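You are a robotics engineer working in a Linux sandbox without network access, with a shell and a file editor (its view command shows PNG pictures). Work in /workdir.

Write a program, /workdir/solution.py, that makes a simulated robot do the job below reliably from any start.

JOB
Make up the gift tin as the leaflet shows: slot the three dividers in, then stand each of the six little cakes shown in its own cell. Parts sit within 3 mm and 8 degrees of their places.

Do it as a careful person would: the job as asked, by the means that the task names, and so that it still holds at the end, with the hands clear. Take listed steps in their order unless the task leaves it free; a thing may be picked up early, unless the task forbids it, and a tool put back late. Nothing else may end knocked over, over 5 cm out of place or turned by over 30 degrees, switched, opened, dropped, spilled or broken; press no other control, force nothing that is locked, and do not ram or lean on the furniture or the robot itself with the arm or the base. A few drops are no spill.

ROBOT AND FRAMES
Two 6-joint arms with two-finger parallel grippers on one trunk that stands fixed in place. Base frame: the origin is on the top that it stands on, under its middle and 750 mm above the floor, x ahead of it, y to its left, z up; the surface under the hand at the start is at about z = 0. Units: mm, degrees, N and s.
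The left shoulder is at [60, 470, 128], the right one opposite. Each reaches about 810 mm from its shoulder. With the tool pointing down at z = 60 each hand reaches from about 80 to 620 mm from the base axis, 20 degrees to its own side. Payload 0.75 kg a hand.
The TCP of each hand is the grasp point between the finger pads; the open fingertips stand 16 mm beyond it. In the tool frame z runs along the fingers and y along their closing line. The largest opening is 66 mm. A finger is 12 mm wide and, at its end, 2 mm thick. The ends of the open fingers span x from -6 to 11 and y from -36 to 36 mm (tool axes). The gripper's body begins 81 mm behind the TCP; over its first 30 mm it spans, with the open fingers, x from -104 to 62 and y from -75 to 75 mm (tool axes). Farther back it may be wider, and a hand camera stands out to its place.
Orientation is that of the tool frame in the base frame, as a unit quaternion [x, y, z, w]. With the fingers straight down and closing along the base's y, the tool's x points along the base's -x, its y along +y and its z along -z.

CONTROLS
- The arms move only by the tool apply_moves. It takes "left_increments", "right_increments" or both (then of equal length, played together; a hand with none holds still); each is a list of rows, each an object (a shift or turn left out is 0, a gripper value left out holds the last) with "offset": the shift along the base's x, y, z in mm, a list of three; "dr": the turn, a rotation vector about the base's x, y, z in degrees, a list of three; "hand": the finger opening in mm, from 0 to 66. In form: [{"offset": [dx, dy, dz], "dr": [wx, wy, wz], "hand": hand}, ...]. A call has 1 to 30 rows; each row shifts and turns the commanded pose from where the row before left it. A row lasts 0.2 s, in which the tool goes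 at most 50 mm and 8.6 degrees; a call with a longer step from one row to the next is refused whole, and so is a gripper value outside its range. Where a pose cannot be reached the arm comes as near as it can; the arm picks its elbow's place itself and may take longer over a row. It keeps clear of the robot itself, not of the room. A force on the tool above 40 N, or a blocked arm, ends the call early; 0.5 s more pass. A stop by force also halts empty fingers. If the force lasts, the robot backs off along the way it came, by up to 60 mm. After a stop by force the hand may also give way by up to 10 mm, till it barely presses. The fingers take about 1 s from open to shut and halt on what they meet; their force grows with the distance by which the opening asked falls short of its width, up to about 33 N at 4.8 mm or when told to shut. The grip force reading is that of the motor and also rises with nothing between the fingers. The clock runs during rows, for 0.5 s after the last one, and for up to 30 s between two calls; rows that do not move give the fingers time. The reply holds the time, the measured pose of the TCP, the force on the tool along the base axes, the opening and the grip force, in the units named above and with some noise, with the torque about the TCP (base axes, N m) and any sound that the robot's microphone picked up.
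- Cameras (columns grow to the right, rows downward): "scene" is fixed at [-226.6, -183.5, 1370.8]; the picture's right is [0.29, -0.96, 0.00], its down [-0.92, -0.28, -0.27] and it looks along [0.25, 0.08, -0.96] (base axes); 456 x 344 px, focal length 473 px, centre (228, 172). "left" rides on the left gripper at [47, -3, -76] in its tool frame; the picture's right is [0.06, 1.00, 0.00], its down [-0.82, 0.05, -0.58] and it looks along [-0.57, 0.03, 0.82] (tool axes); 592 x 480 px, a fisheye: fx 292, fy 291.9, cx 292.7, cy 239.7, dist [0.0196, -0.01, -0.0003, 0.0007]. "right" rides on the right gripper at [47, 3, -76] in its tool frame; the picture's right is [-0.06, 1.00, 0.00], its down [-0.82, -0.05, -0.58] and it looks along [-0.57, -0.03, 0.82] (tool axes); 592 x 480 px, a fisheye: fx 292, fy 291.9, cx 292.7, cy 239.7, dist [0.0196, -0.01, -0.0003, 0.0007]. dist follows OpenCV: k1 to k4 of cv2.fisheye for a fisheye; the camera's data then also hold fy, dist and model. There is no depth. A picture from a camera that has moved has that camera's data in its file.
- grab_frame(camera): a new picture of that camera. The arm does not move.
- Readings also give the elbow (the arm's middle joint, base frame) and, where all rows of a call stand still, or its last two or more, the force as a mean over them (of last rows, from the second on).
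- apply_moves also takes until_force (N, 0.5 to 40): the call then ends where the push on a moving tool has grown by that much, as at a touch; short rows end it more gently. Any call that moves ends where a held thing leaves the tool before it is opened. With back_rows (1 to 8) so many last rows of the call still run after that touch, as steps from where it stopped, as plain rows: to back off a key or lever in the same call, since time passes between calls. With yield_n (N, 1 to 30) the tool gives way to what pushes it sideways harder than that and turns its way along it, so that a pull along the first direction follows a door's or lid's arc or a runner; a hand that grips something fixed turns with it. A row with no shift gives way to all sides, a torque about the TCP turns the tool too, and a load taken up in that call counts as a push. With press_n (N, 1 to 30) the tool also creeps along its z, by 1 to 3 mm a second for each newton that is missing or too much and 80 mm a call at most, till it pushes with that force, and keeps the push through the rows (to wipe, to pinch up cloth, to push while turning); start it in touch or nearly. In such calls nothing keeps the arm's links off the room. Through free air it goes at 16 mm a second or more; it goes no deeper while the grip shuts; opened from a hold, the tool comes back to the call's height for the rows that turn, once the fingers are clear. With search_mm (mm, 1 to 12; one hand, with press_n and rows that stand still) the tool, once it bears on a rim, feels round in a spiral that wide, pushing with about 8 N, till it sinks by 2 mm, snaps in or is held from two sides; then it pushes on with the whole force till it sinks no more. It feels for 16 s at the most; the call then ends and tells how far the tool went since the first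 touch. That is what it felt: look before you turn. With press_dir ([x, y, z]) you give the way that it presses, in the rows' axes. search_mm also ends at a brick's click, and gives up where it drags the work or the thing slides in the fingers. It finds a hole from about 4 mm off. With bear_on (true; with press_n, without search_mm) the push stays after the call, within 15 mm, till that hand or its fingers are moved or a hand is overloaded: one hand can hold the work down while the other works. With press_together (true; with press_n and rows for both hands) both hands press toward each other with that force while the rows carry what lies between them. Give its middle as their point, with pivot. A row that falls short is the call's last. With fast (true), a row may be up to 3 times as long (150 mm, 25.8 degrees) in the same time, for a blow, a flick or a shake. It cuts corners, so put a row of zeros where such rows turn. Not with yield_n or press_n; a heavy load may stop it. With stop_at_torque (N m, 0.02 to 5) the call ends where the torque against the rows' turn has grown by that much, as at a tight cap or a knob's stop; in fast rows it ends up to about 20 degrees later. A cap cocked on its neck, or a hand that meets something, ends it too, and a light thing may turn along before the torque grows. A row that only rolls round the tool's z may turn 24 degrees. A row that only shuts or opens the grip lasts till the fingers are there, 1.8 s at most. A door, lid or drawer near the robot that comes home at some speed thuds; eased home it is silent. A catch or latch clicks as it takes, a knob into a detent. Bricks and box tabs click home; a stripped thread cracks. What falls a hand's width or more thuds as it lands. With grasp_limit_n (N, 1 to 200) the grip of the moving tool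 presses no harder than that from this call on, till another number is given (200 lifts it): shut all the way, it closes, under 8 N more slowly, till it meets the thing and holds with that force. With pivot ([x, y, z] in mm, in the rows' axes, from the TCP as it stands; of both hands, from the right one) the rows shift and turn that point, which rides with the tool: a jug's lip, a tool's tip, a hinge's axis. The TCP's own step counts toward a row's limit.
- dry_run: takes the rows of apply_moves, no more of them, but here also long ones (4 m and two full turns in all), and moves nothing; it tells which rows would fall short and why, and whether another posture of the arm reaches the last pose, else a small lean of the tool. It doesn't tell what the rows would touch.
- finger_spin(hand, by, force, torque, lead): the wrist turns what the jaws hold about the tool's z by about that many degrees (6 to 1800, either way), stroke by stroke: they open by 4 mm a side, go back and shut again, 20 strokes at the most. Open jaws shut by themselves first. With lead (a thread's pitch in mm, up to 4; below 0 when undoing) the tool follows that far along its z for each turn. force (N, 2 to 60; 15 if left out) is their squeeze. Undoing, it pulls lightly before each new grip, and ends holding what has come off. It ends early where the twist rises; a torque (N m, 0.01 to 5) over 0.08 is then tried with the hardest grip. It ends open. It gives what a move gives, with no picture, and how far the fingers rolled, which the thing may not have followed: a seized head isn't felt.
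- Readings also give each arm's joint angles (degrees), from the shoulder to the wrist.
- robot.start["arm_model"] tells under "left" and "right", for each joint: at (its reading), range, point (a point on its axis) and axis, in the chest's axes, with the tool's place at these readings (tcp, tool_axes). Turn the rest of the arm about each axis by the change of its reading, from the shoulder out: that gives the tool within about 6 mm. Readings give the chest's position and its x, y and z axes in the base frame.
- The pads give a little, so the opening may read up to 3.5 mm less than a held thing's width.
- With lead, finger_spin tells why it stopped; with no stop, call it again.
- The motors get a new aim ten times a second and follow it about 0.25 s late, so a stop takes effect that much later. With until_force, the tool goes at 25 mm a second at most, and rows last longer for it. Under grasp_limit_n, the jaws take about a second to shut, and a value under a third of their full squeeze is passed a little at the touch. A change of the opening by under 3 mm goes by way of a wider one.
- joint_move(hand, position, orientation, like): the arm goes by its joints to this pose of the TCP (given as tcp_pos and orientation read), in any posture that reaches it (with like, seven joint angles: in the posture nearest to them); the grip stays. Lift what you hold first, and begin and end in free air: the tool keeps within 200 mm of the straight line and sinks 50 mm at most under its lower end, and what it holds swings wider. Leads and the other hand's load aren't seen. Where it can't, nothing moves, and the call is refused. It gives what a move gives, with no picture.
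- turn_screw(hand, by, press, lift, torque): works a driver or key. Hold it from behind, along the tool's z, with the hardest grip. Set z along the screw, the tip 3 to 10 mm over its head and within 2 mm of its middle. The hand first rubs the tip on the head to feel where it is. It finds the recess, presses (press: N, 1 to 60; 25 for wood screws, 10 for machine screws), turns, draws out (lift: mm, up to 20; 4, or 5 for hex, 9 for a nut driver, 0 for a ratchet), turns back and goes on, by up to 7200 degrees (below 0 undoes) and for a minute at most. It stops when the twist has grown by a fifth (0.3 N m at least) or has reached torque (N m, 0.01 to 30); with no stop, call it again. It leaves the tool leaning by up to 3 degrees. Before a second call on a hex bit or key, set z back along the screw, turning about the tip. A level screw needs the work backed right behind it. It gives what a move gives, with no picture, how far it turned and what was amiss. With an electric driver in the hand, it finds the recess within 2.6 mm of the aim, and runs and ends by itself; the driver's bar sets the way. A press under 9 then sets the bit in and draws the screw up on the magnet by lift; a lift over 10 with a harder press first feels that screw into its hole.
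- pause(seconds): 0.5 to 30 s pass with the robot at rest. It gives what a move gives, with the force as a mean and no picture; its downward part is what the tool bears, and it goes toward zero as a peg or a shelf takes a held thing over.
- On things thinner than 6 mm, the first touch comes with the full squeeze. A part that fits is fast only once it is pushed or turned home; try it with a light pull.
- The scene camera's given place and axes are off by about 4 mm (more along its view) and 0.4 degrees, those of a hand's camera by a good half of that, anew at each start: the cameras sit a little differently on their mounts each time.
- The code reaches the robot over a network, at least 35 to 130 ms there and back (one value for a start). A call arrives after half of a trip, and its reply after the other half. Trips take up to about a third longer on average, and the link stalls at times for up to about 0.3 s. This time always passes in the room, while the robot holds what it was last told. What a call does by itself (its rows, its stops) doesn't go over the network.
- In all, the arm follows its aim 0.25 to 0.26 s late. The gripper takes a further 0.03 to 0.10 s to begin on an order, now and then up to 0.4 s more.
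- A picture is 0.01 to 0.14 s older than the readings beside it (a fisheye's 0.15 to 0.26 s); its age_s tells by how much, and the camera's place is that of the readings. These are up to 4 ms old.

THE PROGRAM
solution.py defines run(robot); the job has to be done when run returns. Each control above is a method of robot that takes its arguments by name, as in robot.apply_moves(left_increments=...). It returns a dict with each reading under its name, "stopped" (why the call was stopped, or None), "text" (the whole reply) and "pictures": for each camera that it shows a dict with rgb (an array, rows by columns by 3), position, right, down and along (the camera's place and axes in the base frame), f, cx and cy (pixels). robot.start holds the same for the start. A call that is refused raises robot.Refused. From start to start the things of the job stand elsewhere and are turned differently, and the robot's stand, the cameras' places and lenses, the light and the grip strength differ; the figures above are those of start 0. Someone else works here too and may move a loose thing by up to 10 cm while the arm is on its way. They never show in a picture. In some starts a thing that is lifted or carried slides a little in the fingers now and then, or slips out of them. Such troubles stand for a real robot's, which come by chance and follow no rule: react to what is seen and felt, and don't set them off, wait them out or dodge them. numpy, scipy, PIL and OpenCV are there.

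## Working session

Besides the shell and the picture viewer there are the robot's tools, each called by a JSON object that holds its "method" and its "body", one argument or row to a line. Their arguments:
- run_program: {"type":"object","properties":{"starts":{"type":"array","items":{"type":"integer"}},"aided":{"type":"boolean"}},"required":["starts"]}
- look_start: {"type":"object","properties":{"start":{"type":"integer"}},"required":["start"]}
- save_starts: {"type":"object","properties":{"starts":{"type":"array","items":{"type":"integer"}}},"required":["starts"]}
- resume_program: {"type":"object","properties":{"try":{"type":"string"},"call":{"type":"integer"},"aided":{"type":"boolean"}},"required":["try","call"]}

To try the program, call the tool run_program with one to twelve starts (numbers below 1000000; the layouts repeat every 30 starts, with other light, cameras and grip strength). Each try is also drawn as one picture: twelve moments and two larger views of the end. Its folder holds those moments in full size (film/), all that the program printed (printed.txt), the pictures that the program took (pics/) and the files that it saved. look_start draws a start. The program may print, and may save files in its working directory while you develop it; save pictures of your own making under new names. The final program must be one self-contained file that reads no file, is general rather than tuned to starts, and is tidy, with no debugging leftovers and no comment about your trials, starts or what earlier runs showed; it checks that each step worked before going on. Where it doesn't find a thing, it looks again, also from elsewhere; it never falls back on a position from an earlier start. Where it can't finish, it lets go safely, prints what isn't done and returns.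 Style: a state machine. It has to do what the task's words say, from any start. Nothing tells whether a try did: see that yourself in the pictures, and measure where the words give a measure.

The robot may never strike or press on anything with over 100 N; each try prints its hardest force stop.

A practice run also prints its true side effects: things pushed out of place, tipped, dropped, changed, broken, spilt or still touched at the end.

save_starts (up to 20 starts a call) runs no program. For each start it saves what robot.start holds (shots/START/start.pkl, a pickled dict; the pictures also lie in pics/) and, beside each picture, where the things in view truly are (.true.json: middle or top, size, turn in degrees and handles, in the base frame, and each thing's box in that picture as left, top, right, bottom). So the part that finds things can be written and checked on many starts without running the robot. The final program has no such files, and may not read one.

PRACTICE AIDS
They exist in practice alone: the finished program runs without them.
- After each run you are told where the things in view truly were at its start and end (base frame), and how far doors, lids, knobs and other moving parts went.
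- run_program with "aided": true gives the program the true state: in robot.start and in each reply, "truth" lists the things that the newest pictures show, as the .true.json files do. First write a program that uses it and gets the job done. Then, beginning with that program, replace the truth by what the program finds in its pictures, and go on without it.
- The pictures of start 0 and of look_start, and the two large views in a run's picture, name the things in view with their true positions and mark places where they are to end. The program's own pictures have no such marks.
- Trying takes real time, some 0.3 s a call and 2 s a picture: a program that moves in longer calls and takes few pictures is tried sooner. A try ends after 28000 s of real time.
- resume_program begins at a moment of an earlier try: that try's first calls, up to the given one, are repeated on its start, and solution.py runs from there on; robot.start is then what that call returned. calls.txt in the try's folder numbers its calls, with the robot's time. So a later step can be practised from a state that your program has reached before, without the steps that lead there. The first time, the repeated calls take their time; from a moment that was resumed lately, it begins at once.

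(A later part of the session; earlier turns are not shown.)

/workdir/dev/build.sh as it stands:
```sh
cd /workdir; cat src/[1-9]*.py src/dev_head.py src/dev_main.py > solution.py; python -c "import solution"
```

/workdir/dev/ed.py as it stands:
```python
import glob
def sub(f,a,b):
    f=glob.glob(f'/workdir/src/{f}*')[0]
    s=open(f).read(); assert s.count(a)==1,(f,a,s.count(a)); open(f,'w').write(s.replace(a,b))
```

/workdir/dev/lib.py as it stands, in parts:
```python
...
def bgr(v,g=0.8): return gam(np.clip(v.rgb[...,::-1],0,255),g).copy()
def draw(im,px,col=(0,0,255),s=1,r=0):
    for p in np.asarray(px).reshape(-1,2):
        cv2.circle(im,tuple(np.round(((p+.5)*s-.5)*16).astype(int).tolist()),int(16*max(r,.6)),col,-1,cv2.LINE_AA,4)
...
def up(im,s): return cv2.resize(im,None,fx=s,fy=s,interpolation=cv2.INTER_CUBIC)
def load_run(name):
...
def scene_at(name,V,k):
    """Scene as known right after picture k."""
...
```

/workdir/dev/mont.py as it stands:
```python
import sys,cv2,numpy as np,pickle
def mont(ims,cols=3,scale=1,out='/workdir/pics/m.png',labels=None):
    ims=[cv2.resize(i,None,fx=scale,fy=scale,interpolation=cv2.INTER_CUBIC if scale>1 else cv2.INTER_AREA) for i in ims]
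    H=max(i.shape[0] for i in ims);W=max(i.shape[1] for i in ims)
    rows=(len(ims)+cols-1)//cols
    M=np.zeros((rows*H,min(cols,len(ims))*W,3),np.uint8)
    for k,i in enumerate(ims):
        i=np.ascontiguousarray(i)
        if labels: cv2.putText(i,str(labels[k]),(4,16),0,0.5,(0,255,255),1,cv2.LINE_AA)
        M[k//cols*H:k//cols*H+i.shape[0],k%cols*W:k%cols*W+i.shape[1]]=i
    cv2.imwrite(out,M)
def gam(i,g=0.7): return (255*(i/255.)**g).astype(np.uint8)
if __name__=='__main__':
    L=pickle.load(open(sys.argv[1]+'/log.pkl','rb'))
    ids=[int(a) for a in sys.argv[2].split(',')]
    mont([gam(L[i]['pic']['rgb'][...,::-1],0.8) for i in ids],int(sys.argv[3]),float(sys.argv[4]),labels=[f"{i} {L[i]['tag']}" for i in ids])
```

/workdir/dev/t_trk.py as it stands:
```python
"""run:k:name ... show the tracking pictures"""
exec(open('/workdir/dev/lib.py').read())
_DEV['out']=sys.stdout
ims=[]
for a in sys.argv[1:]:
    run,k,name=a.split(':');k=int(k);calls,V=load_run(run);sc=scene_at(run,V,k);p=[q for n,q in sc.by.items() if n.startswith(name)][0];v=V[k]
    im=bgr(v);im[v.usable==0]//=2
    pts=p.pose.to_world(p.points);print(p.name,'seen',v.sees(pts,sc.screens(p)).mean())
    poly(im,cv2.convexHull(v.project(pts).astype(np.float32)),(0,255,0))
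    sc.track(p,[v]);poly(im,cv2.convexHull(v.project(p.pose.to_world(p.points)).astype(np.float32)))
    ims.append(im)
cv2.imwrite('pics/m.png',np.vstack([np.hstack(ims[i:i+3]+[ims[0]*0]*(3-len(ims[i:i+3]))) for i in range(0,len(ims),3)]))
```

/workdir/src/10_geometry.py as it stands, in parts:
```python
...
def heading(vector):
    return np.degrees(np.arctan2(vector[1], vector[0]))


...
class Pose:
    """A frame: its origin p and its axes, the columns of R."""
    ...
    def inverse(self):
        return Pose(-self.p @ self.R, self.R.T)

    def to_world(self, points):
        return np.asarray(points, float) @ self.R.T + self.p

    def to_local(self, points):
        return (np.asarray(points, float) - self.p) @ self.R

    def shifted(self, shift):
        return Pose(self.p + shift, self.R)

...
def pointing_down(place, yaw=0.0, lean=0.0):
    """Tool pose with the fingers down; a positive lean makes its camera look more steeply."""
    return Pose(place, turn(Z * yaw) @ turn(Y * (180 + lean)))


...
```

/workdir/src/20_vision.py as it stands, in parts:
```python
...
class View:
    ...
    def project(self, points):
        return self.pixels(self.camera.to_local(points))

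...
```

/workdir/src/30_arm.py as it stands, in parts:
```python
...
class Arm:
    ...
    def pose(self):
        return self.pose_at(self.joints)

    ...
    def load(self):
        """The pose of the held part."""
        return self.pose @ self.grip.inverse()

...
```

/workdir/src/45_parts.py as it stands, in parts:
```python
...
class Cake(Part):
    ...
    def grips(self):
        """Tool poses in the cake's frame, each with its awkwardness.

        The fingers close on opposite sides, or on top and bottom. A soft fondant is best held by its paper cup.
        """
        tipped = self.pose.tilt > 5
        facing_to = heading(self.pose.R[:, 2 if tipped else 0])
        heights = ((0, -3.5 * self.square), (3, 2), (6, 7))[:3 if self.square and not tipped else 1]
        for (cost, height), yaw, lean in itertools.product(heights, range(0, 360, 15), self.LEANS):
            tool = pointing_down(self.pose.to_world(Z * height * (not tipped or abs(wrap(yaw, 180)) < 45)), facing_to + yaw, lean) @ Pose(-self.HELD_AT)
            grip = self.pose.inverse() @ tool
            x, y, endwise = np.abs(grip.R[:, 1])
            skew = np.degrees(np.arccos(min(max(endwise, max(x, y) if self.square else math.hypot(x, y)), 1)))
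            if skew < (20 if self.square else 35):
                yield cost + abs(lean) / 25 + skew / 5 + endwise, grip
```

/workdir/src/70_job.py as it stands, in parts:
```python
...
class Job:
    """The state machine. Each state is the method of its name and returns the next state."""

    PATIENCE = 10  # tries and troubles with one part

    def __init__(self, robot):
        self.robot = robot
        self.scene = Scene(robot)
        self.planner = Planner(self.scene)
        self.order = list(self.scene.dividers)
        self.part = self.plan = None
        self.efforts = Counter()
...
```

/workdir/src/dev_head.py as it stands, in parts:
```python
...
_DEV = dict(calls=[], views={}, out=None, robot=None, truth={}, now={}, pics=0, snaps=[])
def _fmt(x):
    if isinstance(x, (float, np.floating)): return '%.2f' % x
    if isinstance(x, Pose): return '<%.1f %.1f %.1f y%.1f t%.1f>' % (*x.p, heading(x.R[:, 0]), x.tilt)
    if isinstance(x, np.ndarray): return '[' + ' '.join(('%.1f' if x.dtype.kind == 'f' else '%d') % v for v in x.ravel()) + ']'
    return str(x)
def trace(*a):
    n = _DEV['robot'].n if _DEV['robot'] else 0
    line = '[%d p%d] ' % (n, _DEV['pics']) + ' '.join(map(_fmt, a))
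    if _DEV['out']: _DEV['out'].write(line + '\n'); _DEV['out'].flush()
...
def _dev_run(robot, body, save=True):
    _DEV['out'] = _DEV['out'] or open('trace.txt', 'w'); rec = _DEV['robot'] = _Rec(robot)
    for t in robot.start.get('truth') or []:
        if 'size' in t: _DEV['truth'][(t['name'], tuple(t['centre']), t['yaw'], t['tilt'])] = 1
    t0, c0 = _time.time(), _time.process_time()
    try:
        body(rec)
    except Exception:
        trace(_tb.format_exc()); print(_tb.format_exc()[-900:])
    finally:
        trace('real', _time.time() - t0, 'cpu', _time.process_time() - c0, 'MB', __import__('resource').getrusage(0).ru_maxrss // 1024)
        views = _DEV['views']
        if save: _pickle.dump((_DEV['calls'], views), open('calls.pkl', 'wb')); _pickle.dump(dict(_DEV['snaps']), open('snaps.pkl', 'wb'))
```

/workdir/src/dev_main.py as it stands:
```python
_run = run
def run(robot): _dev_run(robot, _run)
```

```bash
cd /workdir && grep -A200 "TROUBLE" runs/027_start14/trace.txt | grep "PLAN\|GRIP \|TRUE\|MISFIT\|choose" | grep -v STATE | cut -c1-170; grep "stand \[" runs/027_start14/trace.txt;  grep -B8 -A12 "TROUBLE" runs/024_start2/trace.txt -h| grep -v "look\|  divider\|outline" | cut -c1-200; grep -l "left the tool" runs/*/trace.txt; grep -A25 "TROUBLE" runs/027_start6/trace.txt -h| grep -v "look\|  divider\|outline" | cut -c1-200
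```

```text
[162 p51] MISFIT pink fondant 234.10 <-193.8 -130.9 -11.4 y4.3 t94.6>
[162 p51]  choose pink fondant inf
[162 p51]  choose pink fondant 17.74
[162 p51] PLAN right <24.5 -72.9 25.7 y-100.9 t125.0> 48 <32.4 204.5 28.6 y-75.5 t150.0> <31.6 207.4 17.1 y-64.7 t87.9>
[171 p52] GRIP 28.10 2.80 [1.0 0.2 0.6 0.1 0.1 -0.1]
[175 p53]    TRUE pink fondant cake [27 208 70] 106 90
[187 p54]    TRUE pink fondant cake [27 202 16] 141 99
[189 p55] MISFIT pink fondant 236.70 <-192.0 138.0 -11.6 y11.9 t97.0>
[189 p55]  choose pink fondant 8.55
[189 p55] PLAN left <23.6 202.8 24.4 y11.7 t145.0> 48 <24.6 131.5 23.2 y150.0 t125.0> <31.6 127.4 17.5 y-30.0 t7.0>
[195 p56] GRIP 27.70 0.90 [-0.4 -0.4 0.1 0.0 0.2 -0.2]
[198 p57]    TRUE pink fondant cake [30 127 66] 161 9
[206 p58]    TRUE pink fondant cake [26 125 15] 162 0
[208 p59] MISFIT pink fondant 202.80 <-192.8 61.5 -12.6 y-107.3 t0.0>
[208 p59]  choose pink fondant 5.29
[208 p59] PLAN left <30.9 126.7 23.4 y162.6 t180.0> 48 <220.7 62.6 36.0 y89.9 t180.0> <220.7 65.7 28.0 y179.9 t0.0>
[215 p60] GRIP 29.00 6.90 [0.4 -0.4 -0.1 -0.0 0.0 0.2]
[218 p61]    TRUE pink fondant cake [217 64 68] 89 0
[20 p9] stand [1.3 2.0] [0 14 25 0 14 28] [0 14 28 0 14 28]
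[201 p57] STATE PICK chocolate truffle
[205 p58]  track chocolate truffle <304.6 -173.0 23.7 y-0.0 t0.0> [0.7 0.0 -0.1 0.0 0.0 -0.0] 1.34
[210 p58] GRIP 30.40 4.00 [-1.2 -0.8 -1.0 -0.2 0.3 0.0]
[210 p58] STATE CARRY chocolate truffle
[211 p58] TEXT stopped in row 9 (right hand): the held thing left the tool; the commanded pose is now the measured one
[211 p58] TROUBLE the right arm stopped: stopped in row 9 (right hand): the held thing left the tool; the commanded pose is now the measured one
[211 p58] STATE RECOVER chocolate truffle
[212 p59]    TRUE chocolate truffle [309 -185 25] 19 0
[212 p59] HELD chocolate truffle 14.40
[212 p59]  track chocolate truffle <304.9 -172.6 66.0 y-0.0 t0.5> [0.0 0.0 0.0 0.0 0.0 -0.0] 0.00
[214 p59] STATE FIND chocolate truffle
[214 p59]  aim right [304.9 -172.6 25.0] 2.38 <298.6 -183.8 127.2 y-120.0 t160.0> True
[216 p60]   cake chocolate truffle 1 0.962/0 0.930/1 0.764/80 0.775/68 0.746/96 0.868/51
runs/012_start1/trace.txt
runs/014_start1/trace.txt
runs/014_start12/trace.txt
runs/014_start13/trace.txt
runs/014_start2/trace.txt
runs/016_start2/trace.txt
runs/016_start7/trace.txt
runs/021_start4/trace.txt
runs/024_start14/trace.txt
runs/024_start2/trace.txt
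runs/027_start6/trace.txt
[154 p47] TROUBLE the right arm stopped: stopped in row 13 (right hand): the held thing left the tool; the commanded pose is now the measured one
[154 p47] STATE RECOVER pink fondant
[155 p48]    TRUE pink fondant cake [319 62 28] 88 0
[155 p48] HELD pink fondant 14.70
[155 p48]  track pink fondant <325.2 70.7 70.4 y-0.7 t0.4> [-0.7 -0.1 -0.1 0.0 0.0 -0.7] 0.16
[157 p48] STATE FIND pink fondant
[158 p48]  aim left [325.9 70.9 25.0] 7.49 <362.7 84.9 119.8 y-165.0 t170.0> True
[160 p49]   cake pink fondant 1 1.050/0
[160 p49]  locate pink fondant <325.9 70.9 25.0 y0.0 t0.4> -> <325.8 69.5 28.0 y-1.7 t0.0> 1.50
[160 p49]   cake lemon fondant 1 1.014/0
[160 p49]  locate lemon fondant <395.2 -2.8 23.9 y55.8 t0.0> -> <395.8 -3.6 24.0 y53.4 t0.0> 1.45
[160 p49]   cake green macaron 1 0.999/0
[160 p49]  locate green macaron <404.8 -68.7 23.8 y-0.0 t0.0> -> <404.9 -68.2 23.9 y-0.0 t0.0> 1.43
[160 p49] STATE CHECK_FIT pink fondant
[160 p49] MISFIT pink fondant 1.63 <-0.0 -1.6 0.0 y-1.4 t0.0>
[160 p49] STATE NEXT_PART pink fondant
[160 p49] STATE FIND chocolate truffle
```

```bash
cd /workdir && cat > dev/slips.py <<'E'
import pickle,glob,re,sys
for f in sorted(sum((glob.glob(f'/workdir/runs/{p}*/trace.txt') for p in sys.argv[1:]),[])):
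    tr=open(f).read()
    for m in re.finditer(r'\[(\d+) p\d+\] TEXT stopped in row (\d+) \((\w+) hand\): the held',tr):
        i,side=int(m[1]),m[3];st=re.findall(r'STATE (.*)',tr[:m.start()])[-1];nx=re.search(r'TRUE (.*)',tr[m.end():])
        print(f.split('/')[-2],i,st,'row',m[2],'->',nx and nx[1])
        try: calls,_=pickle.load(open(f.replace('trace.txt','calls.pkl'),'rb'))
        except Exception: continue
        print('     ',' | '.join('%d rows t%.1f w%.1f F%.1f z%.0f'%(len(c[1][side+'_increments']),c[2]['time_s'],c[2][side+'_gripper_width'],c[2][side+'_grip_force'],c[2][side+'_tcp_pos'][2]) for c in calls[i-3:i+1] if side+'_increments' in c[1]))
E
python dev/slips.py 0
```

```text
012_start1 195 SET_DOWN pink fondant row 3 -> pink fondant cake [216 57 28] -90 0
      12 rows t401.8 w15.6 F0.1 z74
014_start1 156 PICK pink fondant row 2 -> pink fondant cake [203 -204 24] -56 0
      7 rows t342.2 w52.0 F0.0 z34 | 2 rows t343.2 w52.0 F0.0 z34 | 2 rows t345.9 w30.6 F2.5 z34
014_start1 169 PICK pink fondant row 2 -> pink fondant cake [202 -205 24] -56 0
      3 rows t367.8 w52.0 F0.1 z67 | 7 rows t370.1 w52.0 F0.1 z34 | 2 rows t372.8 w33.7 F0.1 z33
014_start1 183 PICK pink fondant row 2 -> pink fondant cake [202 -204 24] -56 0
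      7 rows t398.0 w51.3 F0.0 z34 | 2 rows t399.0 w51.3 F0.1 z33 | 2 rows t401.5 w31.3 F4.1 z33
014_start1 197 PICK pink fondant row 2 -> pink fondant cake [202 -204 24] -56 0
      7 rows t425.8 w51.7 F0.0 z33 | 2 rows t426.8 w51.7 F0.0 z33 | 2 rows t429.4 w41.1 F0.7 z34
014_start1 211 PICK pink fondant row 2 -> pink fondant cake [204 -205 24] -57 0
      7 rows t456.4 w51.3 F0.1 z34 | 2 rows t457.4 w51.3 F0.0 z33 | 2 rows t460.0 w30.9 F3.4 z34
014_start12 196 PICK pink fondant row 2 -> pink fondant cake [218 -371 66] 107 0
      7 rows t386.9 w51.7 F0.1 z35 | 2 rows t387.9 w51.7 F0.0 z34 | 2 rows t390.5 w29.9 F0.5 z33
014_start12 306 PICK lemon fondant row 2 -> lemon fondant cake [330 -308 24] 71 0
      2 rows t578.7 w51.7 F0.0 z65 | 7 rows t580.9 w51.7 F0.1 z34 | 2 rows t583.6 w29.9 F0.1 z33
014_start12 503 CARRY coconut ball row 1 -> long divider [289 -95 25] 90 0
      7 rows t941.2 w38.5 F0.1 z40 | 2 rows t942.4 w29.9 F30.9 z40 | 6 rows t943.1 w39.5 F1.4 z40
014_start13 160 CARRY pink fondant row 1 -> pink fondant cake [226 -133 24] -73 0
      7 rows t332.9 w52.2 F0.1 z32 | 2 rows t335.1 w30.3 F2.3 z32 | 7 rows t335.9 w30.0 F2.1 z32
014_start13 177 CARRY pink fondant row 1 -> pink fondant cake [225 -136 24] -74 0
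      7 rows t359.1 w52.2 F0.0 z32 | 2 rows t361.3 w30.3 F2.5 z30 | 7 rows t362.1 w30.3 F2.2 z31
014_start13 206 CARRY pink fondant row 1 -> short divider [341 -17 25] -180 1
      7 rows t402.4 w38.9 F0.1 z35 | 2 rows t403.6 w30.0 F2.8 z34 | 6 rows t404.4 w30.7 F1.8 z34
014_start2 156 CARRY pink fondant row 1 -> pink fondant cake [92 -84 16] 102 0
      2 rows t341.8 w52.1 F0.0 z29 | 2 rows t342.7 w52.1 F0.1 z29 | 2 rows t344.7 w29.6 F3.1 z30 | 8 rows t345.5 w30.8 F2.0 z30
016_start2 286 CARRY pink fondant row 8 -> pink fondant cake [81 -91 16] 91 0
      7 rows t610.8 w51.7 F0.0 z26 | 2 rows t613.8 w23.2 F11.6 z25 | 8 rows t616.3 w12.9 F0.0 z74
016_start7 164 CARRY pink fondant row 3 -> pink fondant cake [370 14 58] -95 1
      7 rows t341.9 w52.1 F0.1 z36 | 2 rows t344.9 w29.1 F3.3 z34 | 7 rows t346.1 w26.9 F3.0 z46
016_start7 475 CARRY coconut ball row 7 -> short divider [341 -15 25] -180 2
      7 rows t906.0 w51.8 F0.0 z35 | 2 rows t908.4 w33.0 F4.8 z34 | 7 rows t910.5 w16.8 F0.1 z79Traceback (most recent call last):
  File "/workdir/dev/slips.py", line 5, in <module>
    i,side=int(m[1]),m[3];st=re.findall(r'STATE (.*)',tr[:m.start()])[-1];nx=re.search(r'TRUE (.*)',tr[m.end():])
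                             ~~~~~~~~~~~~~~~~~~~~~~~~~~~~~~~~~~~~~~~~^^^^
IndexError: list index out of range
```

```bash
cd /workdir && python dev/slips.py 024 027 | cut -c1-200; grep -h "left the tool" runs/021_start4/trace.txt | head -3 | cut -c1-150; ls runs/027_start6/.link | head -3; rm -rf runs/027_start{1,3,6,7,8,12,13,14}/.link
```

```text
024_start14 156 CARRY pink fondant row 27 -> pink fondant cake [123 -226 24] -124 102
      4 rows t394.0 w48.1 F0.1 z27 | 2 rows t396.3 w33.2 F1.3 z27 | 10 rows t397.3 w33.4 F3.8 z27 | 27 rows t403.5 w23.3 F0.2 z48
024_start2 211 CARRY chocolate truffle row 9 -> chocolate truffle [309 -185 25] 19 0
      4 rows t488.6 w52.1 F0.0 z36 | 4 rows t490.0 w52.1 F0.2 z35 | 2 rows t493.1 w30.4 F4.0 z36 | 9 rows t495.4 w14.4 F0.1 z77
027_start6 154 CARRY pink fondant row 13 -> pink fondant cake [319 62 28] 88 0
[208 p54] TEXT stopped in row 4 (right hand): the held thing left the tool; the commanded pose is now the measured one
answer0
answer1
answer10
```

```bash
cd /workdir && cat > dev/grips.py <<'E'
import glob,re,sys,collections
D=collections.defaultdict(list)
for f in sorted(sum((glob.glob(f'/workdir/runs/{p}*/trace.txt') for p in sys.argv[1:]),[])):
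    for l in open(f):
        if 'STATE PICK' in l: n=l.split('PICK ')[1].strip()
        m=re.search(r'\] GRIP (\S+)',l)
        if m: D[n].append(float(m[1]))
for n in D:
    if 'divider' not in n: print(n,*sorted(D[n]))
E
python dev/grips.py 02; grep -A14 "STATE FIND chocolate" runs/024_start2/trace.txt | head -40 | grep "truffle" | cut -c1-200; grep "PLAN" runs/024_start2/trace.txt | sed -n 5,6p; python dev/t_trk.py 024_start2:58:choc 024_start2:62:choc | tail -1
```

```text
pink fondant 22.1 22.8 27.0 27.5 27.6 27.7 28.1 28.5 28.6 28.6 28.6 29.0 29.0 29.0 29.1 29.1 29.1 29.1 29.1 29.4 29.4 29.8 33.2
chocolate truffle 30.4 30.4 30.9 31.2 32.0 32.4 32.5 32.5 32.5 32.5 32.7 32.7 32.7 32.8 32.8 32.9 33.0 33.0 33.0
green macaron 30.8 31.2 31.4 32.3 32.7 32.8 32.8 32.9 32.9 33.0 33.0 33.1 33.3 33.9
lemon fondant 23.8 27.5 27.6 28.6 28.8 28.8 28.9 29.1 29.1 29.3 29.4 29.8
raspberry dome 30.2 30.9 31.2 31.5 31.5 31.5 31.5 31.6 31.9 32.0 32.0 32.2 32.2
coconut ball 30.6 30.7 30.8 32.3 32.6 32.6 32.7 32.8 32.8 32.9 33.0 33.1 33.3
[196 p55] STATE FIND chocolate truffle
[199 p56]   cake chocolate truffle 1 0.962/0 0.895/3 0.720/92 0.794/73 0.752/86 0.869/49
[199 p56]  locate chocolate truffle <302.4 -173.4 23.7 y0.0 t0.0> -> <304.0 -173.1 23.8 y0.0 t0.0> 1.37
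[201 p57]   cake chocolate truffle 2 0.955/0 0.896/4 0.779/80 0.785/73 0.793/71 0.766/87
[201 p57]  locate chocolate truffle <304.0 -173.1 23.8 y0.0 t0.0> -> <303.8 -173.1 23.9 y-0.0 t0.0> 1.36
[214 p59] STATE FIND chocolate truffle
[216 p60]   cake chocolate truffle 1 0.962/0 0.930/1 0.764/80 0.775/68 0.746/96 0.868/51
[216 p60]  locate chocolate truffle <304.9 -172.6 25.0 y-0.0 t0.5> -> <309.1 -175.4 23.8 y0.0 t0.0> 1.37
[218 p61]   cake chocolate truffle 2 0.963/0 0.901/4 0.784/74 0.784/75 0.794/70 0.791/74
[218 p61]  locate chocolate truffle <309.1 -175.4 23.8 y0.0 t0.0> -> <308.9 -175.4 23.9 y-0.0 t0.0> 1.38
[249 p66] STATE FIND chocolate truffle
[252 p67]   cake chocolate truffle 1 1.036/0
[201 p57] PLAN right <305.4 -170.4 35.4 y-120.0 t180.0> 52 <323.2 11.5 39.5 y135.0 t180.0> <321.0 13.7 28.0 y-105.0 t0.0>
[218 p61] PLAN right <311.1 -173.2 35.4 y-135.0 t180.0> 52 <323.0 11.9 39.5 y135.2 t180.0> <320.8 14.1 28.0 y-89.8 t0.0>
[0 p0]  track chocolate truffle <309.3 -175.8 23.8 y0.0 t0.0> [0.5 -0.4 -0.1 0.0 0.0 0.0] 1.34
```

View /workdir/pics/m.png

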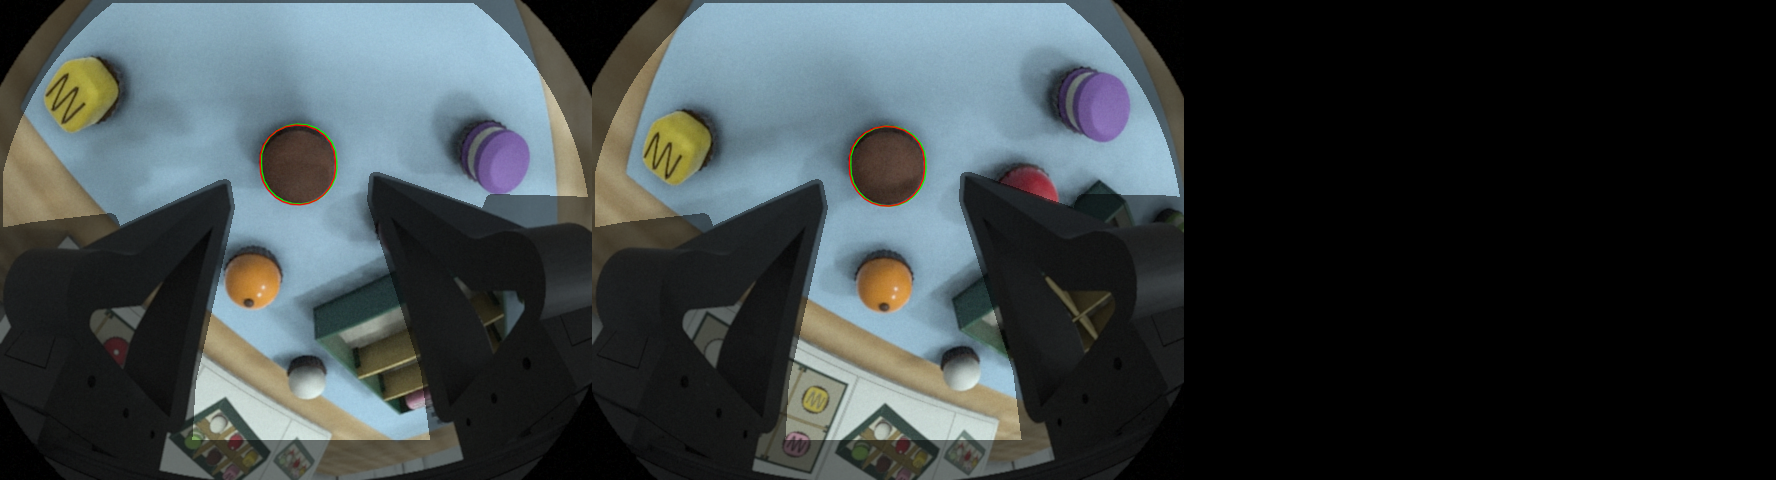

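```bash
cd /workdir && cat > dev/e.py <<'E'
from ed import sub
s=open('/workdir/src/45_parts.py').read()
a=s.index("        tipped = self.pose.tilt > 5")
sub('45',s[a:],'''        tipped = self.pose.tilt > 5
        ahead = heading(self.pose.R[:, 2 if tipped else 0])
        for yaw, lean in itertools.product(range(0, 360, 15), self.LEANS):
            grip = self.pose.inverse() @ pointing_down(self.pose.p, ahead + yaw, lean) @ Pose(-self.HELD_AT)
            x, y, endwise = np.abs(grip.R[:, 1])
            skew = np.degrees(np.arccos(min(max(endwise, max(x, y) if self.square else math.hypot(x, y)), 1)))
            heights = ((0, -3.5), (20, 2)) if self.square and endwise < 0.5 else ((0, 0),)
            if skew < (20 if self.square else 35):
                for cost, height in heights:
                    yield cost + abs(lean) / 25 + skew / 5 + endwise, grip.shifted(Z * height)


''')
sub('70',"PATIENCE = 10","PATIENCE = 14")
sub('dev_head',"def _fmt(x):","cv2.setNumThreads(1)\ndef _fmt(x):")
sub('dev_head',"    t0, c0 =","    trace({k: v for k, v in __import__('os').environ.items() if 'THREADS' in k})\n    t0, c0 =")
E
cd dev && python e.py; cd ..; sh dev/build.sh
```

```text
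(no output)
```

{"method": "run_program", "body": {
  "starts": [3,1,6,7,8,9,12,13],
  "aided": true
}}

```text
start 3: the program ran to its end; ended at 910 s after 388 calls; force stops 0; side effects: none; picture: runs/028_start3/film.png
truly, at the start (base frame, mm): long divider middle [190.0, 170.0, 21.0], turned -180.0 degrees; short divider middle [190.0, 220.0, 21.0], turned -180.0 degrees; short divider middle [190.0, 270.0, 21.0], turned -180.0 degrees; pink fondant cake middle [118.0, -272.0, 24.0], turned 108.0 degrees; chocolate truffle middle [89.0, -211.0, 25.0], turned -179.0 degrees; green macaron middle [199.0, -204.0, 23.0], turned -114.0 degrees; lemon fondant cake middle [262.0, -272.0, 24.0], turned 90.0 degrees; raspberry dome middle [-60.0, -75.0, 16.0], turned 60.0 degrees; coconut ball middle [24.0, -83.0, 16.0], turned 94.0 degrees; gift tin leaflet middle [454.0, 96.0, 133.0], turned -95.0 degrees; apricot dome middle [262.0, -140.0, 24.0], turned 72.0 degrees; gift tin middle [190.0, 5.0, 22.0], turned -90.0 degrees; blue pastry board middle [190.0, 5.0, 9.0], turned -90.0 degrees; purple macaron middle [118.0, -140.0, 23.0], turned 90.0 degrees
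truly, at the end (base frame, mm): long divider middle [188.0, 7.0, 25.0], turned 90.0 degrees; short divider middle [189.0, 36.0, 25.0], turned 180.0 degrees; short divider middle [188.0, -23.0, 25.0], turned 179.0 degrees; pink fondant cake middle [218.0, 66.0, 28.0], turned 90.0 degrees; chocolate truffle middle [218.0, 7.0, 29.0], turned 135.0 degrees; green macaron middle [218.0, -51.0, 27.0], turned 141.0 degrees; lemon fondant cake middle [159.0, 65.0, 28.0], turned 90.0 degrees; raspberry dome middle [158.0, 7.0, 28.0], turned 105.0 degrees; coconut ball middle [91.0, -230.0, 24.0], turned 0.0 degrees; apricot dome middle [262.0, -140.0, 24.0], turned 72.0 degrees; gift tin leaflet middle [454.0, 96.0, 133.0], turned -95.0 degrees; purple macaron middle [118.0, -140.0, 23.0], turned 90.0 degrees
truly, parts that move: light switch rocker turns from -7 (shut) to 7 (open) degrees: 7 at the start, 7 to 7 on the way, 7 at the end
set_down: the tin is not where it was
find_tin: the tin is not in sight
find_tin: the tin is not in sight
find_tin: the tin is not in sight
find_tin: the tin is not in sight
find_tin: the tin is not in sight
find_tin: the tin is not in sight
find_tin: the tin is not in sight
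find_tin: the tin is not in sight
find_tin: the tin is not in sight
find_tin: the tin is not in sight
find_tin: the tin is not in sight
find_tin: the tin is not in sight
Not done: coconut ball

start 1: the program ran to its end; ended at 1030 s after 464 calls; force stops 0; side effects: none; picture: runs/028_start1/film.png
truly, at the start (base frame, mm): long divider middle [190.0, 170.0, 21.0], turned -180.0 degrees; short divider middle [190.0, 220.0, 21.0], turned -180.0 degrees; short divider middle [190.0, 270.0, 21.0], turned -180.0 degrees; pink fondant cake middle [204.0, -203.0, 24.0], turned -56.0 degrees; chocolate truffle middle [63.0, -169.0, 25.0], turned -105.0 degrees; green macaron middle [262.0, -206.0, 23.0], turned 81.0 degrees; lemon fondant cake middle [262.0, -272.0, 24.0], turned 90.0 degrees; raspberry dome middle [84.0, -67.0, 24.0], turned -94.0 degrees; coconut ball middle [190.0, -272.0, 25.0], turned 99.0 degrees; gift tin leaflet middle [453.0, 59.0, 133.0], turned -92.0 degrees; gift tin middle [190.0, 5.0, 22.0], turned -90.0 degrees; apricot dome middle [262.0, -140.0, 24.0], turned 72.0 degrees; blue pastry board middle [190.0, 5.0, 9.0], turned -90.0 degrees; purple macaron middle [118.0, -140.0, 23.0], turned 90.0 degrees
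truly, at the end (base frame, mm): long divider middle [190.0, 5.0, 25.0], turned 90.0 degrees; short divider middle [190.0, 34.0, 25.0], turned 180.0 degrees; short divider middle [189.0, -25.0, 25.0], turned 180.0 degrees; pink fondant cake middle [218.0, 63.0, 28.0], turned -90.0 degrees; chocolate truffle middle [218.0, 3.0, 29.0], turned -136.0 degrees; green macaron middle [219.0, -54.0, 27.0], turned -12.0 degrees; lemon fondant cake middle [162.0, 64.0, 28.0], turned 90.0 degrees; raspberry dome middle [160.0, 5.0, 28.0], turned -109.0 degrees; coconut ball middle [176.0, -229.0, 26.0], turned 128.0 degrees; apricot dome middle [262.0, -140.0, 24.0], turned 72.0 degrees; purple macaron middle [118.0, -140.0, 23.0], turned 90.0 degrees; gift tin leaflet middle [453.0, 59.0, 133.0], turned -92.0 degrees
truly, parts that move: light switch rocker turns from -7 (shut) to 7 (open) degrees: 7 at the start, 7 to 7 on the way, 7 at the end
pick: the pink fondant is no longer where it was
carry: the right arm stopped: stopped in row 10 (right hand): the held thing left the tool; the commanded pose is now the measured one
carry: the coconut ball did not come along
set_down: the tin is not where it was
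find_tin: the tin is not in sight
find_tin: the tin is not in sight
find_tin: the tin is not in sight
find_tin: the tin is not in sight
find_tin: the tin is not in sight
find_tin: the tin is not in sight
find_tin: the tin is not in sight
find_tin: the tin is not in sight
find_tin: the tin is not in sight
give_up: the right arm stopped: stopped in row 6 (right hand): the held thing left the tool; the commanded pose is now the measured one
Not done: coconut ball

start 6: the program ran to its end; ended at 822 s after 332 calls; force stops 0; side effects: none; picture: runs/028_start6/film.png
truly, at the start (base frame, mm): long divider middle [290.0, 170.0, 21.0], turned -180.0 degrees; short divider middle [290.0, 220.0, 21.0], turned -180.0 degrees; short divider middle [290.0, 270.0, 21.0], turned -180.0 degrees; pink fondant cake middle [283.0, -197.0, 24.0], turned 111.0 degrees; chocolate truffle middle [196.0, -20.0, 25.0], turned 95.0 degrees; green macaron middle [399.0, -76.0, 23.0], turned 172.0 degrees; lemon fondant cake middle [389.0, -11.0, 24.0], turned 143.0 degrees; raspberry dome middle [107.0, -136.0, 16.0], turned -75.0 degrees; coconut ball middle [181.0, -79.0, 25.0], turned -82.0 degrees; gift tin middle [290.0, 5.0, 22.0], turned -90.0 degrees; apricot dome middle [362.0, -140.0, 24.0], turned 72.0 degrees; blue pastry board middle [290.0, 5.0, 9.0], turned -90.0 degrees; gift tin leaflet middle [545.0, 69.0, 133.0], turned -88.0 degrees; purple macaron middle [218.0, -140.0, 23.0], turned 90.0 degrees
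truly, at the end (base frame, mm): long divider middle [290.0, 4.0, 25.0], turned 90.0 degrees; short divider middle [291.0, -26.0, 25.0], turned -180.0 degrees; short divider middle [291.0, 33.0, 25.0], turned 180.0 degrees; pink fondant cake middle [320.0, 62.0, 28.0], turned 90.0 degrees; chocolate truffle middle [319.0, 5.0, 29.0], turned 34.0 degrees; green macaron middle [320.0, -54.0, 27.0], turned 82.0 degrees; lemon fondant cake middle [261.0, 61.0, 28.0], turned -90.0 degrees; raspberry dome middle [261.0, 5.0, 28.0], turned -120.0 degrees; coconut ball middle [261.0, -55.0, 29.0], turned -37.0 degrees; purple macaron middle [218.0, -140.0, 23.0], turned 90.0 degrees; apricot dome middle [362.0, -140.0, 24.0], turned 72.0 degrees
The gift tin is made up.

start 7: the program ran to its end; ended at 875 s after 386 calls; force stops 0; side effects: none; picture: runs/028_start7/film.png
truly, at the start (base frame, mm): long divider middle [340.0, 120.0, 21.0], turned -180.0 degrees; short divider middle [340.0, 170.0, 21.0], turned -180.0 degrees; short divider middle [340.0, 220.0, 21.0], turned -180.0 degrees; pink fondant cake middle [268.0, -322.0, 24.0], turned 108.0 degrees; chocolate truffle middle [340.0, -190.0, 25.0], turned 81.0 degrees; green macaron middle [195.0, -125.0, 19.0], turned -140.0 degrees; lemon fondant cake middle [87.0, -114.0, 16.0], turned 8.0 degrees; raspberry dome middle [307.0, -250.0, 24.0], turned 56.0 degrees; coconut ball middle [340.0, -322.0, 25.0], turned 99.0 degrees; apricot dome middle [412.0, -190.0, 24.0], turned 72.0 degrees; purple macaron middle [268.0, -190.0, 23.0], turned 90.0 degrees; gift tin middle [340.0, -45.0, 22.0], turned -90.0 degrees; blue pastry board middle [340.0, -45.0, 9.0], turned -90.0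 degrees; gift tin leaflet middle [600.0, -71.0, 133.0], turned -91.0 degrees
truly, at the end (base frame, mm): long divider middle [340.0, -45.0, 25.0], turned 90.0 degrees; short divider middle [341.0, -74.0, 25.0], turned 0.0 degrees; short divider middle [340.0, -15.0, 25.0], turned -180.0 degrees; pink fondant cake middle [370.0, 15.0, 28.0], turned -90.0 degrees; chocolate truffle middle [370.0, -44.0, 29.0], turned -11.0 degrees; green macaron middle [369.0, -103.0, 27.0], turned -106.0 degrees; lemon fondant cake middle [310.0, 13.0, 28.0], turned -90.0 degrees; raspberry dome middle [310.0, -43.0, 28.0], turned -61.0 degrees; coconut ball middle [310.0, -103.0, 29.0], turned 25.0 degrees; purple macaron middle [268.0, -190.0, 23.0], turned 90.0 degrees; apricot dome middle [412.0, -190.0, 24.0], turned 72.0 degrees; gift tin middle [340.0, -44.0, 22.0], turned -90.0 degrees; blue pastry board middle [340.0, -45.0, 9.0], turned -90.0 degrees
carry: the right arm stopped: stopped in row 9 (right hand): the held thing left the tool; the commanded pose is now the measured one
The gift tin is made up.

start 8: the program ran to its end; ended at 1017 s after 483 calls; force stops 0; side effects: none; picture: runs/028_start8/film.png
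truly, at the start (base frame, mm): long divider middle [240.0, 70.0, 21.0], turned -180.0 degrees; short divider middle [240.0, 120.0, 21.0], turned -180.0 degrees; short divider middle [240.0, 170.0, 21.0], turned -180.0 degrees; pink fondant cake middle [221.0, -280.0, 24.0], turned 102.0 degrees; chocolate truffle middle [79.0, -195.0, 16.0], turned 91.0 degrees; green macaron middle [347.0, -303.0, 23.0], turned 175.0 degrees; lemon fondant cake middle [312.0, -372.0, 24.0], turned 90.0 degrees; raspberry dome middle [96.0, -307.0, 20.0], turned 47.0 degrees; coconut ball middle [240.0, -372.0, 25.0], turned 99.0 degrees; apricot dome middle [312.0, -240.0, 24.0], turned 72.0 degrees; purple macaron middle [168.0, -240.0, 23.0], turned 90.0 degrees; door lever middle [676.0, 711.0, 271.0], turned to -0.0 degrees (shut 0.0, open 40.0); gift tin middle [240.0, -95.0, 22.0], turned -90.0 degrees; gift tin leaflet middle [500.0, -87.0, 133.0], turned -93.0 degrees; blue pastry board middle [240.0, -95.0, 9.0], turned -90.0 degrees
truly, at the end (base frame, mm): long divider middle [237.0, -93.0, 25.0], turned 89.0 degrees; short divider middle [236.0, -122.0, 25.0], turned 179.0 degrees; short divider middle [237.0, -63.0, 25.0], turned -1.0 degrees; pink fondant cake middle [267.0, -33.0, 28.0], turned 91.0 degrees; chocolate truffle middle [266.0, -92.0, 29.0], turned -131.0 degrees; green macaron middle [265.0, -152.0, 27.0], turned 84.0 degrees; lemon fondant cake middle [209.0, -34.0, 28.0], turned 91.0 degrees; raspberry dome middle [208.0, -93.0, 28.0], turned 77.0 degrees; coconut ball middle [208.0, -151.0, 29.0], turned 23.0 degrees; apricot dome middle [312.0, -240.0, 24.0], turned 72.0 degrees; purple macaron middle [168.0, -240.0, 23.0], turned 90.0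 degrees; gift tin middle [237.0, -93.0, 22.0], turned -91.0 degrees; blue pastry board middle [240.0, -95.0, 9.0], turned -90.0 degrees; gift tin leaflet middle [500.0, -87.0, 133.0], turned -93.0 degrees
truly, parts that move: door lever turns from 0 (shut) to 40 (open) degrees: -0 at the start, -0 to -0 on the way, -0 at the end; light switch rocker turns from -7 (shut) to 7 (open) degrees: 7 at the start, 7 to 7 on the way, 7 at the end
slot_in: the short divider caught on the tin
carry: the right arm stopped: stopped in row 3 (right hand): the held thing left the tool; the commanded pose is now the measured one
The gift tin is made up.

start 9: the program ran to its end; ended at 925 s after 380 calls; force stops 0; side effects: none; picture: runs/028_start9/film.png
truly, at the start (base frame, mm): long divider middle [190.0, 170.0, 21.0], turned -180.0 degrees; short divider middle [190.0, 220.0, 21.0], turned -180.0 degrees; short divider middle [190.0, 270.0, 21.0], turned -180.0 degrees; pink fondant cake middle [-45.0, -163.0, 16.0], turned 149.0 degrees; chocolate truffle middle [44.0, -99.0, 20.0], turned -61.0 degrees; green macaron middle [276.0, -196.0, 23.0], turned 107.0 degrees; lemon fondant cake middle [262.0, -272.0, 24.0], turned 90.0 degrees; raspberry dome middle [207.0, -200.0, 24.0], turned 82.0 degrees; coconut ball middle [173.0, -125.0, 25.0], turned -138.0 degrees; apricot dome middle [262.0, -140.0, 24.0], turned 72.0 degrees; gift tin leaflet middle [456.0, -19.0, 133.0], turned -91.0 degrees; gift tin middle [190.0, 5.0, 22.0], turned -90.0 degrees; blue pastry board middle [190.0, 5.0, 9.0], turned -90.0 degrees; purple macaron middle [118.0, -140.0, 23.0], turned 90.0 degrees
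truly, at the end (base frame, mm): long divider middle [191.0, 6.0, 25.0], turned 90.0 degrees; short divider middle [190.0, 35.0, 25.0], turned -180.0 degrees; short divider middle [191.0, -24.0, 25.0], turned 180.0 degrees; pink fondant cake middle [219.0, 63.0, 28.0], turned 92.0 degrees; chocolate truffle middle [220.0, 4.0, 29.0], turned -177.0 degrees; green macaron middle [219.0, -54.0, 27.0], turned -71.0 degrees; lemon fondant cake middle [161.0, 64.0, 28.0], turned 91.0 degrees; raspberry dome middle [161.0, 5.0, 28.0], turned 67.0 degrees; coconut ball middle [161.0, -55.0, 29.0], turned 122.0 degrees; apricot dome middle [262.0, -140.0, 24.0], turned 72.0 degrees; purple macaron middle [118.0, -140.0, 23.0], turned 90.0 degrees
truly, parts that move: light switch rocker turns from -7 (shut) to 7 (open) degrees: 7 at the start, 7 to 7 on the way, 7 at the end
The gift tin is made up.

start 12: the program ran to its end; ended at 928 s after 458 calls; force stops 0; side effects: none; picture: runs/028_start12/film.png
truly, at the start (base frame, mm): long divider middle [290.0, 70.0, 21.0], turned -180.0 degrees; short divider middle [290.0, 120.0, 21.0], turned -180.0 degrees; short divider middle [290.0, 170.0, 21.0], turned -180.0 degrees; pink fondant cake middle [218.0, -372.0, 24.0], turned 108.0 degrees; chocolate truffle middle [105.0, -237.0, 17.0], turned -12.0 degrees; green macaron middle [261.0, -290.0, 23.0], turned 102.0 degrees; lemon fondant cake middle [331.0, -309.0, 24.0], turned 71.0 degrees; raspberry dome middle [166.0, -189.0, 24.0], turned -156.0 degrees; coconut ball middle [290.0, -372.0, 25.0], turned 99.0 degrees; apricot dome middle [362.0, -240.0, 24.0], turned 72.0 degrees; purple macaron middle [218.0, -240.0, 23.0],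 turned 90.0 degrees; gift tin middle [290.0, -95.0, 22.0], turned -90.0 degrees; door lever middle [726.0, 711.0, 271.0], turned to -0.0 degrees (shut 0.0, open 40.0); blue pastry board middle [290.0, -95.0, 9.0], turned -90.0 degrees; gift tin leaflet middle [569.0, -149.0, 133.0], turned -91.0 degrees
truly, at the end (base frame, mm): long divider middle [289.0, -94.0, 25.0], turned 90.0 degrees; short divider middle [290.0, -123.0, 25.0], turned -180.0 degrees; short divider middle [289.0, -64.0, 25.0], turned -180.0 degrees; pink fondant cake middle [318.0, -36.0, 28.0], turned 93.0 degrees; chocolate truffle middle [319.0, -94.0, 29.0], turned -124.0 degrees; green macaron middle [319.0, -152.0, 27.0], turned 13.0 degrees; lemon fondant cake middle [260.0, -35.0, 28.0], turned 92.0 degrees; raspberry dome middle [260.0, -94.0, 28.0], turned -3.0 degrees; coconut ball middle [261.0, -153.0, 29.0], turned 24.0 degrees; purple macaron middle [218.0, -240.0, 23.0], turned 90.0 degrees; apricot dome middle [362.0, -240.0, 24.0], turned 72.0 degrees; gift tin middle [290.0, -94.0, 22.0], turned -90.0 degrees; blue pastry board middle [290.0, -95.0, 9.0], turned -90.0 degrees; gift tin leaflet middle [569.0, -149.0, 133.0], turned -91.0 degrees
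truly, parts that move: door lever turns from 0 (shut) to 40 (open) degrees: -0 at the start, -0 to -0 on the way, -0 at the end
slot_in: the long divider caught on the tin
pick: the pink fondant is no longer where it was
carry: the right arm stopped: stopped in row 20 (right hand): the held thing left the tool; the commanded pose is now the measured one
carry: the raspberry dome did not come along
The gift tin is made up.

start 13: the program ran to its end; ended at 843 s after 384 calls; force stops 0; side effects: none; picture: runs/028_start13/film.png
truly, at the start (base frame, mm): long divider middle [340.0, 120.0, 21.0], turned -180.0 degrees; short divider middle [340.0, 170.0, 21.0], turned -180.0 degrees; short divider middle [340.0, 220.0, 21.0], turned -180.0 degrees; pink fondant cake middle [226.0, -132.0, 24.0], turned -64.0 degrees; chocolate truffle middle [124.0, -205.0, 17.0], turned 111.0 degrees; green macaron middle [412.0, -256.0, 23.0], turned 81.0 degrees; lemon fondant cake middle [349.0, -223.0, 24.0], turned -148.0 degrees; raspberry dome middle [441.0, -61.0, 24.0], turned 3.0 degrees; coconut ball middle [340.0, -322.0, 25.0], turned 99.0 degrees; purple macaron middle [268.0, -190.0, 23.0], turned 90.0 degrees; gift tin middle [340.0, -45.0, 22.0], turned -90.0 degrees; blue pastry board middle [340.0, -45.0, 9.0], turned -90.0 degrees; apricot dome middle [412.0, -190.0, 24.0], turned 72.0 degrees; gift tin leaflet middle [598.0, -63.0, 133.0], turned -88.0 degrees
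truly, at the end (base frame, mm): long divider middle [342.0, -49.0, 25.0], turned 90.0 degrees; short divider middle [342.0, -78.0, 25.0], turned 0.0 degrees; short divider middle [342.0, -19.0, 25.0], turned -180.0 degrees; pink fondant cake middle [373.0, 11.0, 28.0], turned 90.0 degrees; chocolate truffle middle [371.0, -48.0, 29.0], turned -11.0 degrees; green macaron middle [372.0, -106.0, 27.0], turned -10.0 degrees; lemon fondant cake middle [312.0, 9.0, 28.0], turned 92.0 degrees; raspberry dome middle [312.0, -48.0, 28.0], turned -163.0 degrees; coconut ball middle [312.0, -107.0, 29.0], turned 24.0 degrees; purple macaron middle [268.0, -190.0, 23.0], turned 90.0 degrees; apricot dome middle [412.0, -190.0, 24.0], turned 72.0 degrees; gift tin middle [342.0, -48.0, 22.0], turned -90.0 degrees; blue pastry board middle [340.0, -45.0, 9.0], turned -90.0 degrees
The gift tin is made up.
```

```bash
cd /workdir; head -1 runs/028_start1/trace.txt; python dev/report.py 028 | grep -v "not in sight" | cut -c1-130; python dev/slips.py 028 | cut -c1-200; for s in 1 3; do grep -B7 "tin is not where" runs/028_start$s/trace.txt | cut -c1-200; done
```

```text
[0 p0] {'OPENBLAS_NUM_THREADS': '1', 'OMP_NUM_THREADS': '1'}
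028_start1 picks 12 [464 p120] real 1061.12 cpu 200.71 MB 157 tin +0 +0 +0° err 1.8 2.5 0.5 1.5 0.5 175.7/t72
     [176 p54] TROUBLE the pink fondant is no longer where it was
     [382 p99] TROUBLE the right arm stopped: stopped in row 10 (right hand): the held thing left the tool; the commanded pose is 
     [384 p100] TROUBLE the coconut ball did not come along
     [426 p110] TROUBLE the tin is not where it was
     [460 p120] TROUBLE the right arm stopped: stopped in row 6 (right hand): the held thing left the tool; the commanded pose is 
028_start3 picks 10 [388 p106] real 992.51 cpu 188.37 MB 157 tin -1 +2 +0° err 0.5 0.5 1.1 1.1 1.5 190.7/t99
     [341 p93] TROUBLE the tin is not where it was
028_start6 picks 9 [332 p88] real 857.31 cpu 171.39 MB 157 tin +1 -1 +0° err 1.1 1.8 1.1 2.1 1.1 0.5
028_start7 picks 11 [386 p102] real 909.28 cpu 172.88 MB 157 tin +0 +1 +0° err 0.5 0.5 0.5 2.1 1.1 0.5
     [323 p85] TROUBLE the right arm stopped: stopped in row 9 (right hand): the held thing left the tool; the commanded pose is n
028_start8 picks 13 [483 p133] real 1132.60 cpu 209.42 MB 166 tin -3 +2 -1° err 1.6 1.6 0.7 0.7 0.7 1.6
     [171 p54] TROUBLE the short divider caught on the tin
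     [353 p101] TROUBLE the right arm stopped: stopped in row 3 (right hand): the held thing left the tool; the commanded pose is 
028_start9 picks 10 [380 p98] real 1013.00 cpu 182.92 MB 157 tin +1 +0 +0° err 1.8 1.1 1.5 0.5 0.5 1.1
028_start12 picks 12 [458 p125] real 991.95 cpu 188.92 MB 158 tin +0 +1 +0° err 1.8 0.5 1.1 0.5 0.5 0.5
     [85 p27] TROUBLE the long divider caught on the tin
     [258 p75] TROUBLE the pink fondant is no longer where it was
     [396 p108] TROUBLE the right arm stopped: stopped in row 20 (right hand): the held thing left the tool; the commanded pose is
     [398 p109] TROUBLE the raspberry dome did not come along
028_start13 picks 10 [384 p112] real 892.84 cpu 170.53 MB 157 tin +2 -3 +0° err 1.5 0.5 1.1 2.1 0.5 0.5
028_start1 382 CARRY coconut ball row 10 -> coconut ball [192 -202 24] 1 111
      4 rows t866.0 w52.0 F0.0 z34 | 2 rows t869.0 w32.6 F4.2 z35 | 9 rows t871.4 w32.6 F4.7 z78 | 21 rows t874.1 w22.4 F0.1 z87
028_start1 460 GIVE_UP coconut ball row 6 -> None
      5 rows t1017.2 w33.0 F3.5 z62 | 6 rows t1019.0 w33.0 F3.6 z35 | 6 rows t1020.8 w24.5 F0.1 z30
028_start12 396 CARRY raspberry dome row 20 -> raspberry dome [258 -96 28] 87 0
      4 rows t796.6 w52.0 F0.0 z35 | 2 rows t799.0 w31.7 F4.1 z35 | 9 rows t801.4 w31.7 F4.1 z80 | 20 rows t806.3 w23.9 F0.1 z79
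028_start7 323 CARRY raspberry dome row 9 -> raspberry dome [306 -250 24] 56 0
      9 rows t735.3 w52.1 F0.1 z34 | 2 rows t738.2 w31.6 F3.4 z34 | 9 rows t740.9 w14.8 F0.1 z76
028_start8 353 CARRY lemon fondant row 3 -> lemon fondant cake [207 -34 56] 100 1
      9 rows t771.1 w47.8 F0.1 z32 | 4 rows t772.4 w47.8 F0.1 z34 | 2 rows t774.4 w29.0 F2.8 z34 | 9 rows t775.5 w25.2 F3.0 z45
[420 p109] look r [0.0 0.0 -0.0 -0.4 -0.0 0.6 0.0 0.1 0.0] [33 0] [45 0]
[420 p109]  track coconut ball <188.5 -209.9 25.0 y-145.4 t111.7> [-0.2 0.5 0.1 0.0 0.0 0.0] 1.34
[423 p109] GRIP 33.00 4.10 [0.7 -0.5 -0.3 0.0 -0.2 0.1]
[423 p109] STATE CARRY coconut ball
[425 p109] STATE SET_DOWN coconut ball
[426 p110]    TRUE coconut ball [191 -215 70] -78 21
[426 p110] look r [-0.1 0.1 0.1 0.5 -0.4 -0.9 -0.0 -0.1 -0.0] [20 32] [56 220]
[426 p110] TROUBLE the tin is not where it was
[335 p92] look r [-0.0 -0.3 0.0 0.2 -0.2 0.6 -0.0 -0.0 -0.0] [56 6] [66 9]
[335 p92]  track coconut ball <89.9 -229.6 24.1 y-87.9 t96.8> [1.0 -0.3 0.2 0.0 0.0 0.0] 1.33
[338 p92] GRIP 32.80 4.70 [0.3 0.9 -0.7 0.0 -0.1 0.2]
[338 p92] STATE CARRY coconut ball
[340 p92] STATE SET_DOWN coconut ball
[341 p93]    TRUE coconut ball [190 -216 67] 73 8
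[341 p93] look r [-0.1 0.1 0.1 0.4 0.1 -1.1 -0.1 -0.0 -0.1] [20 31] [56 219]
[341 p93] TROUBLE the tin is not where it was
```

```bash
cd /workdir && cat > dev/a4.py <<'E'
exec(open('/workdir/dev/lib.py').read())
ims=[]
for run,k in (('028_start1',110),('028_start3',93)):
    calls,V=load_run(run);sc=scene_at(run,V,k-1);v=V[k];im=bgr(v)
    for f,P in((tin_outline,sc.tin),(board_outline,sc.board)):
        for e in f(P.to_local(v.camera.p)):
            if len(e.points): draw(im,v.project(P.to_world(e.points)))
    s=V[k+1];c=s.project(sc.tin.p).astype(int)
    ims.append(np.hstack([im,up(bgr(s)[c[1]-60:c[1]+60,c[0]-80:c[0]+80],4)]))
cv2.imwrite('pics/m.png',np.vstack(ims))
E
python dev/a4.py
```

```text
(no output)
```

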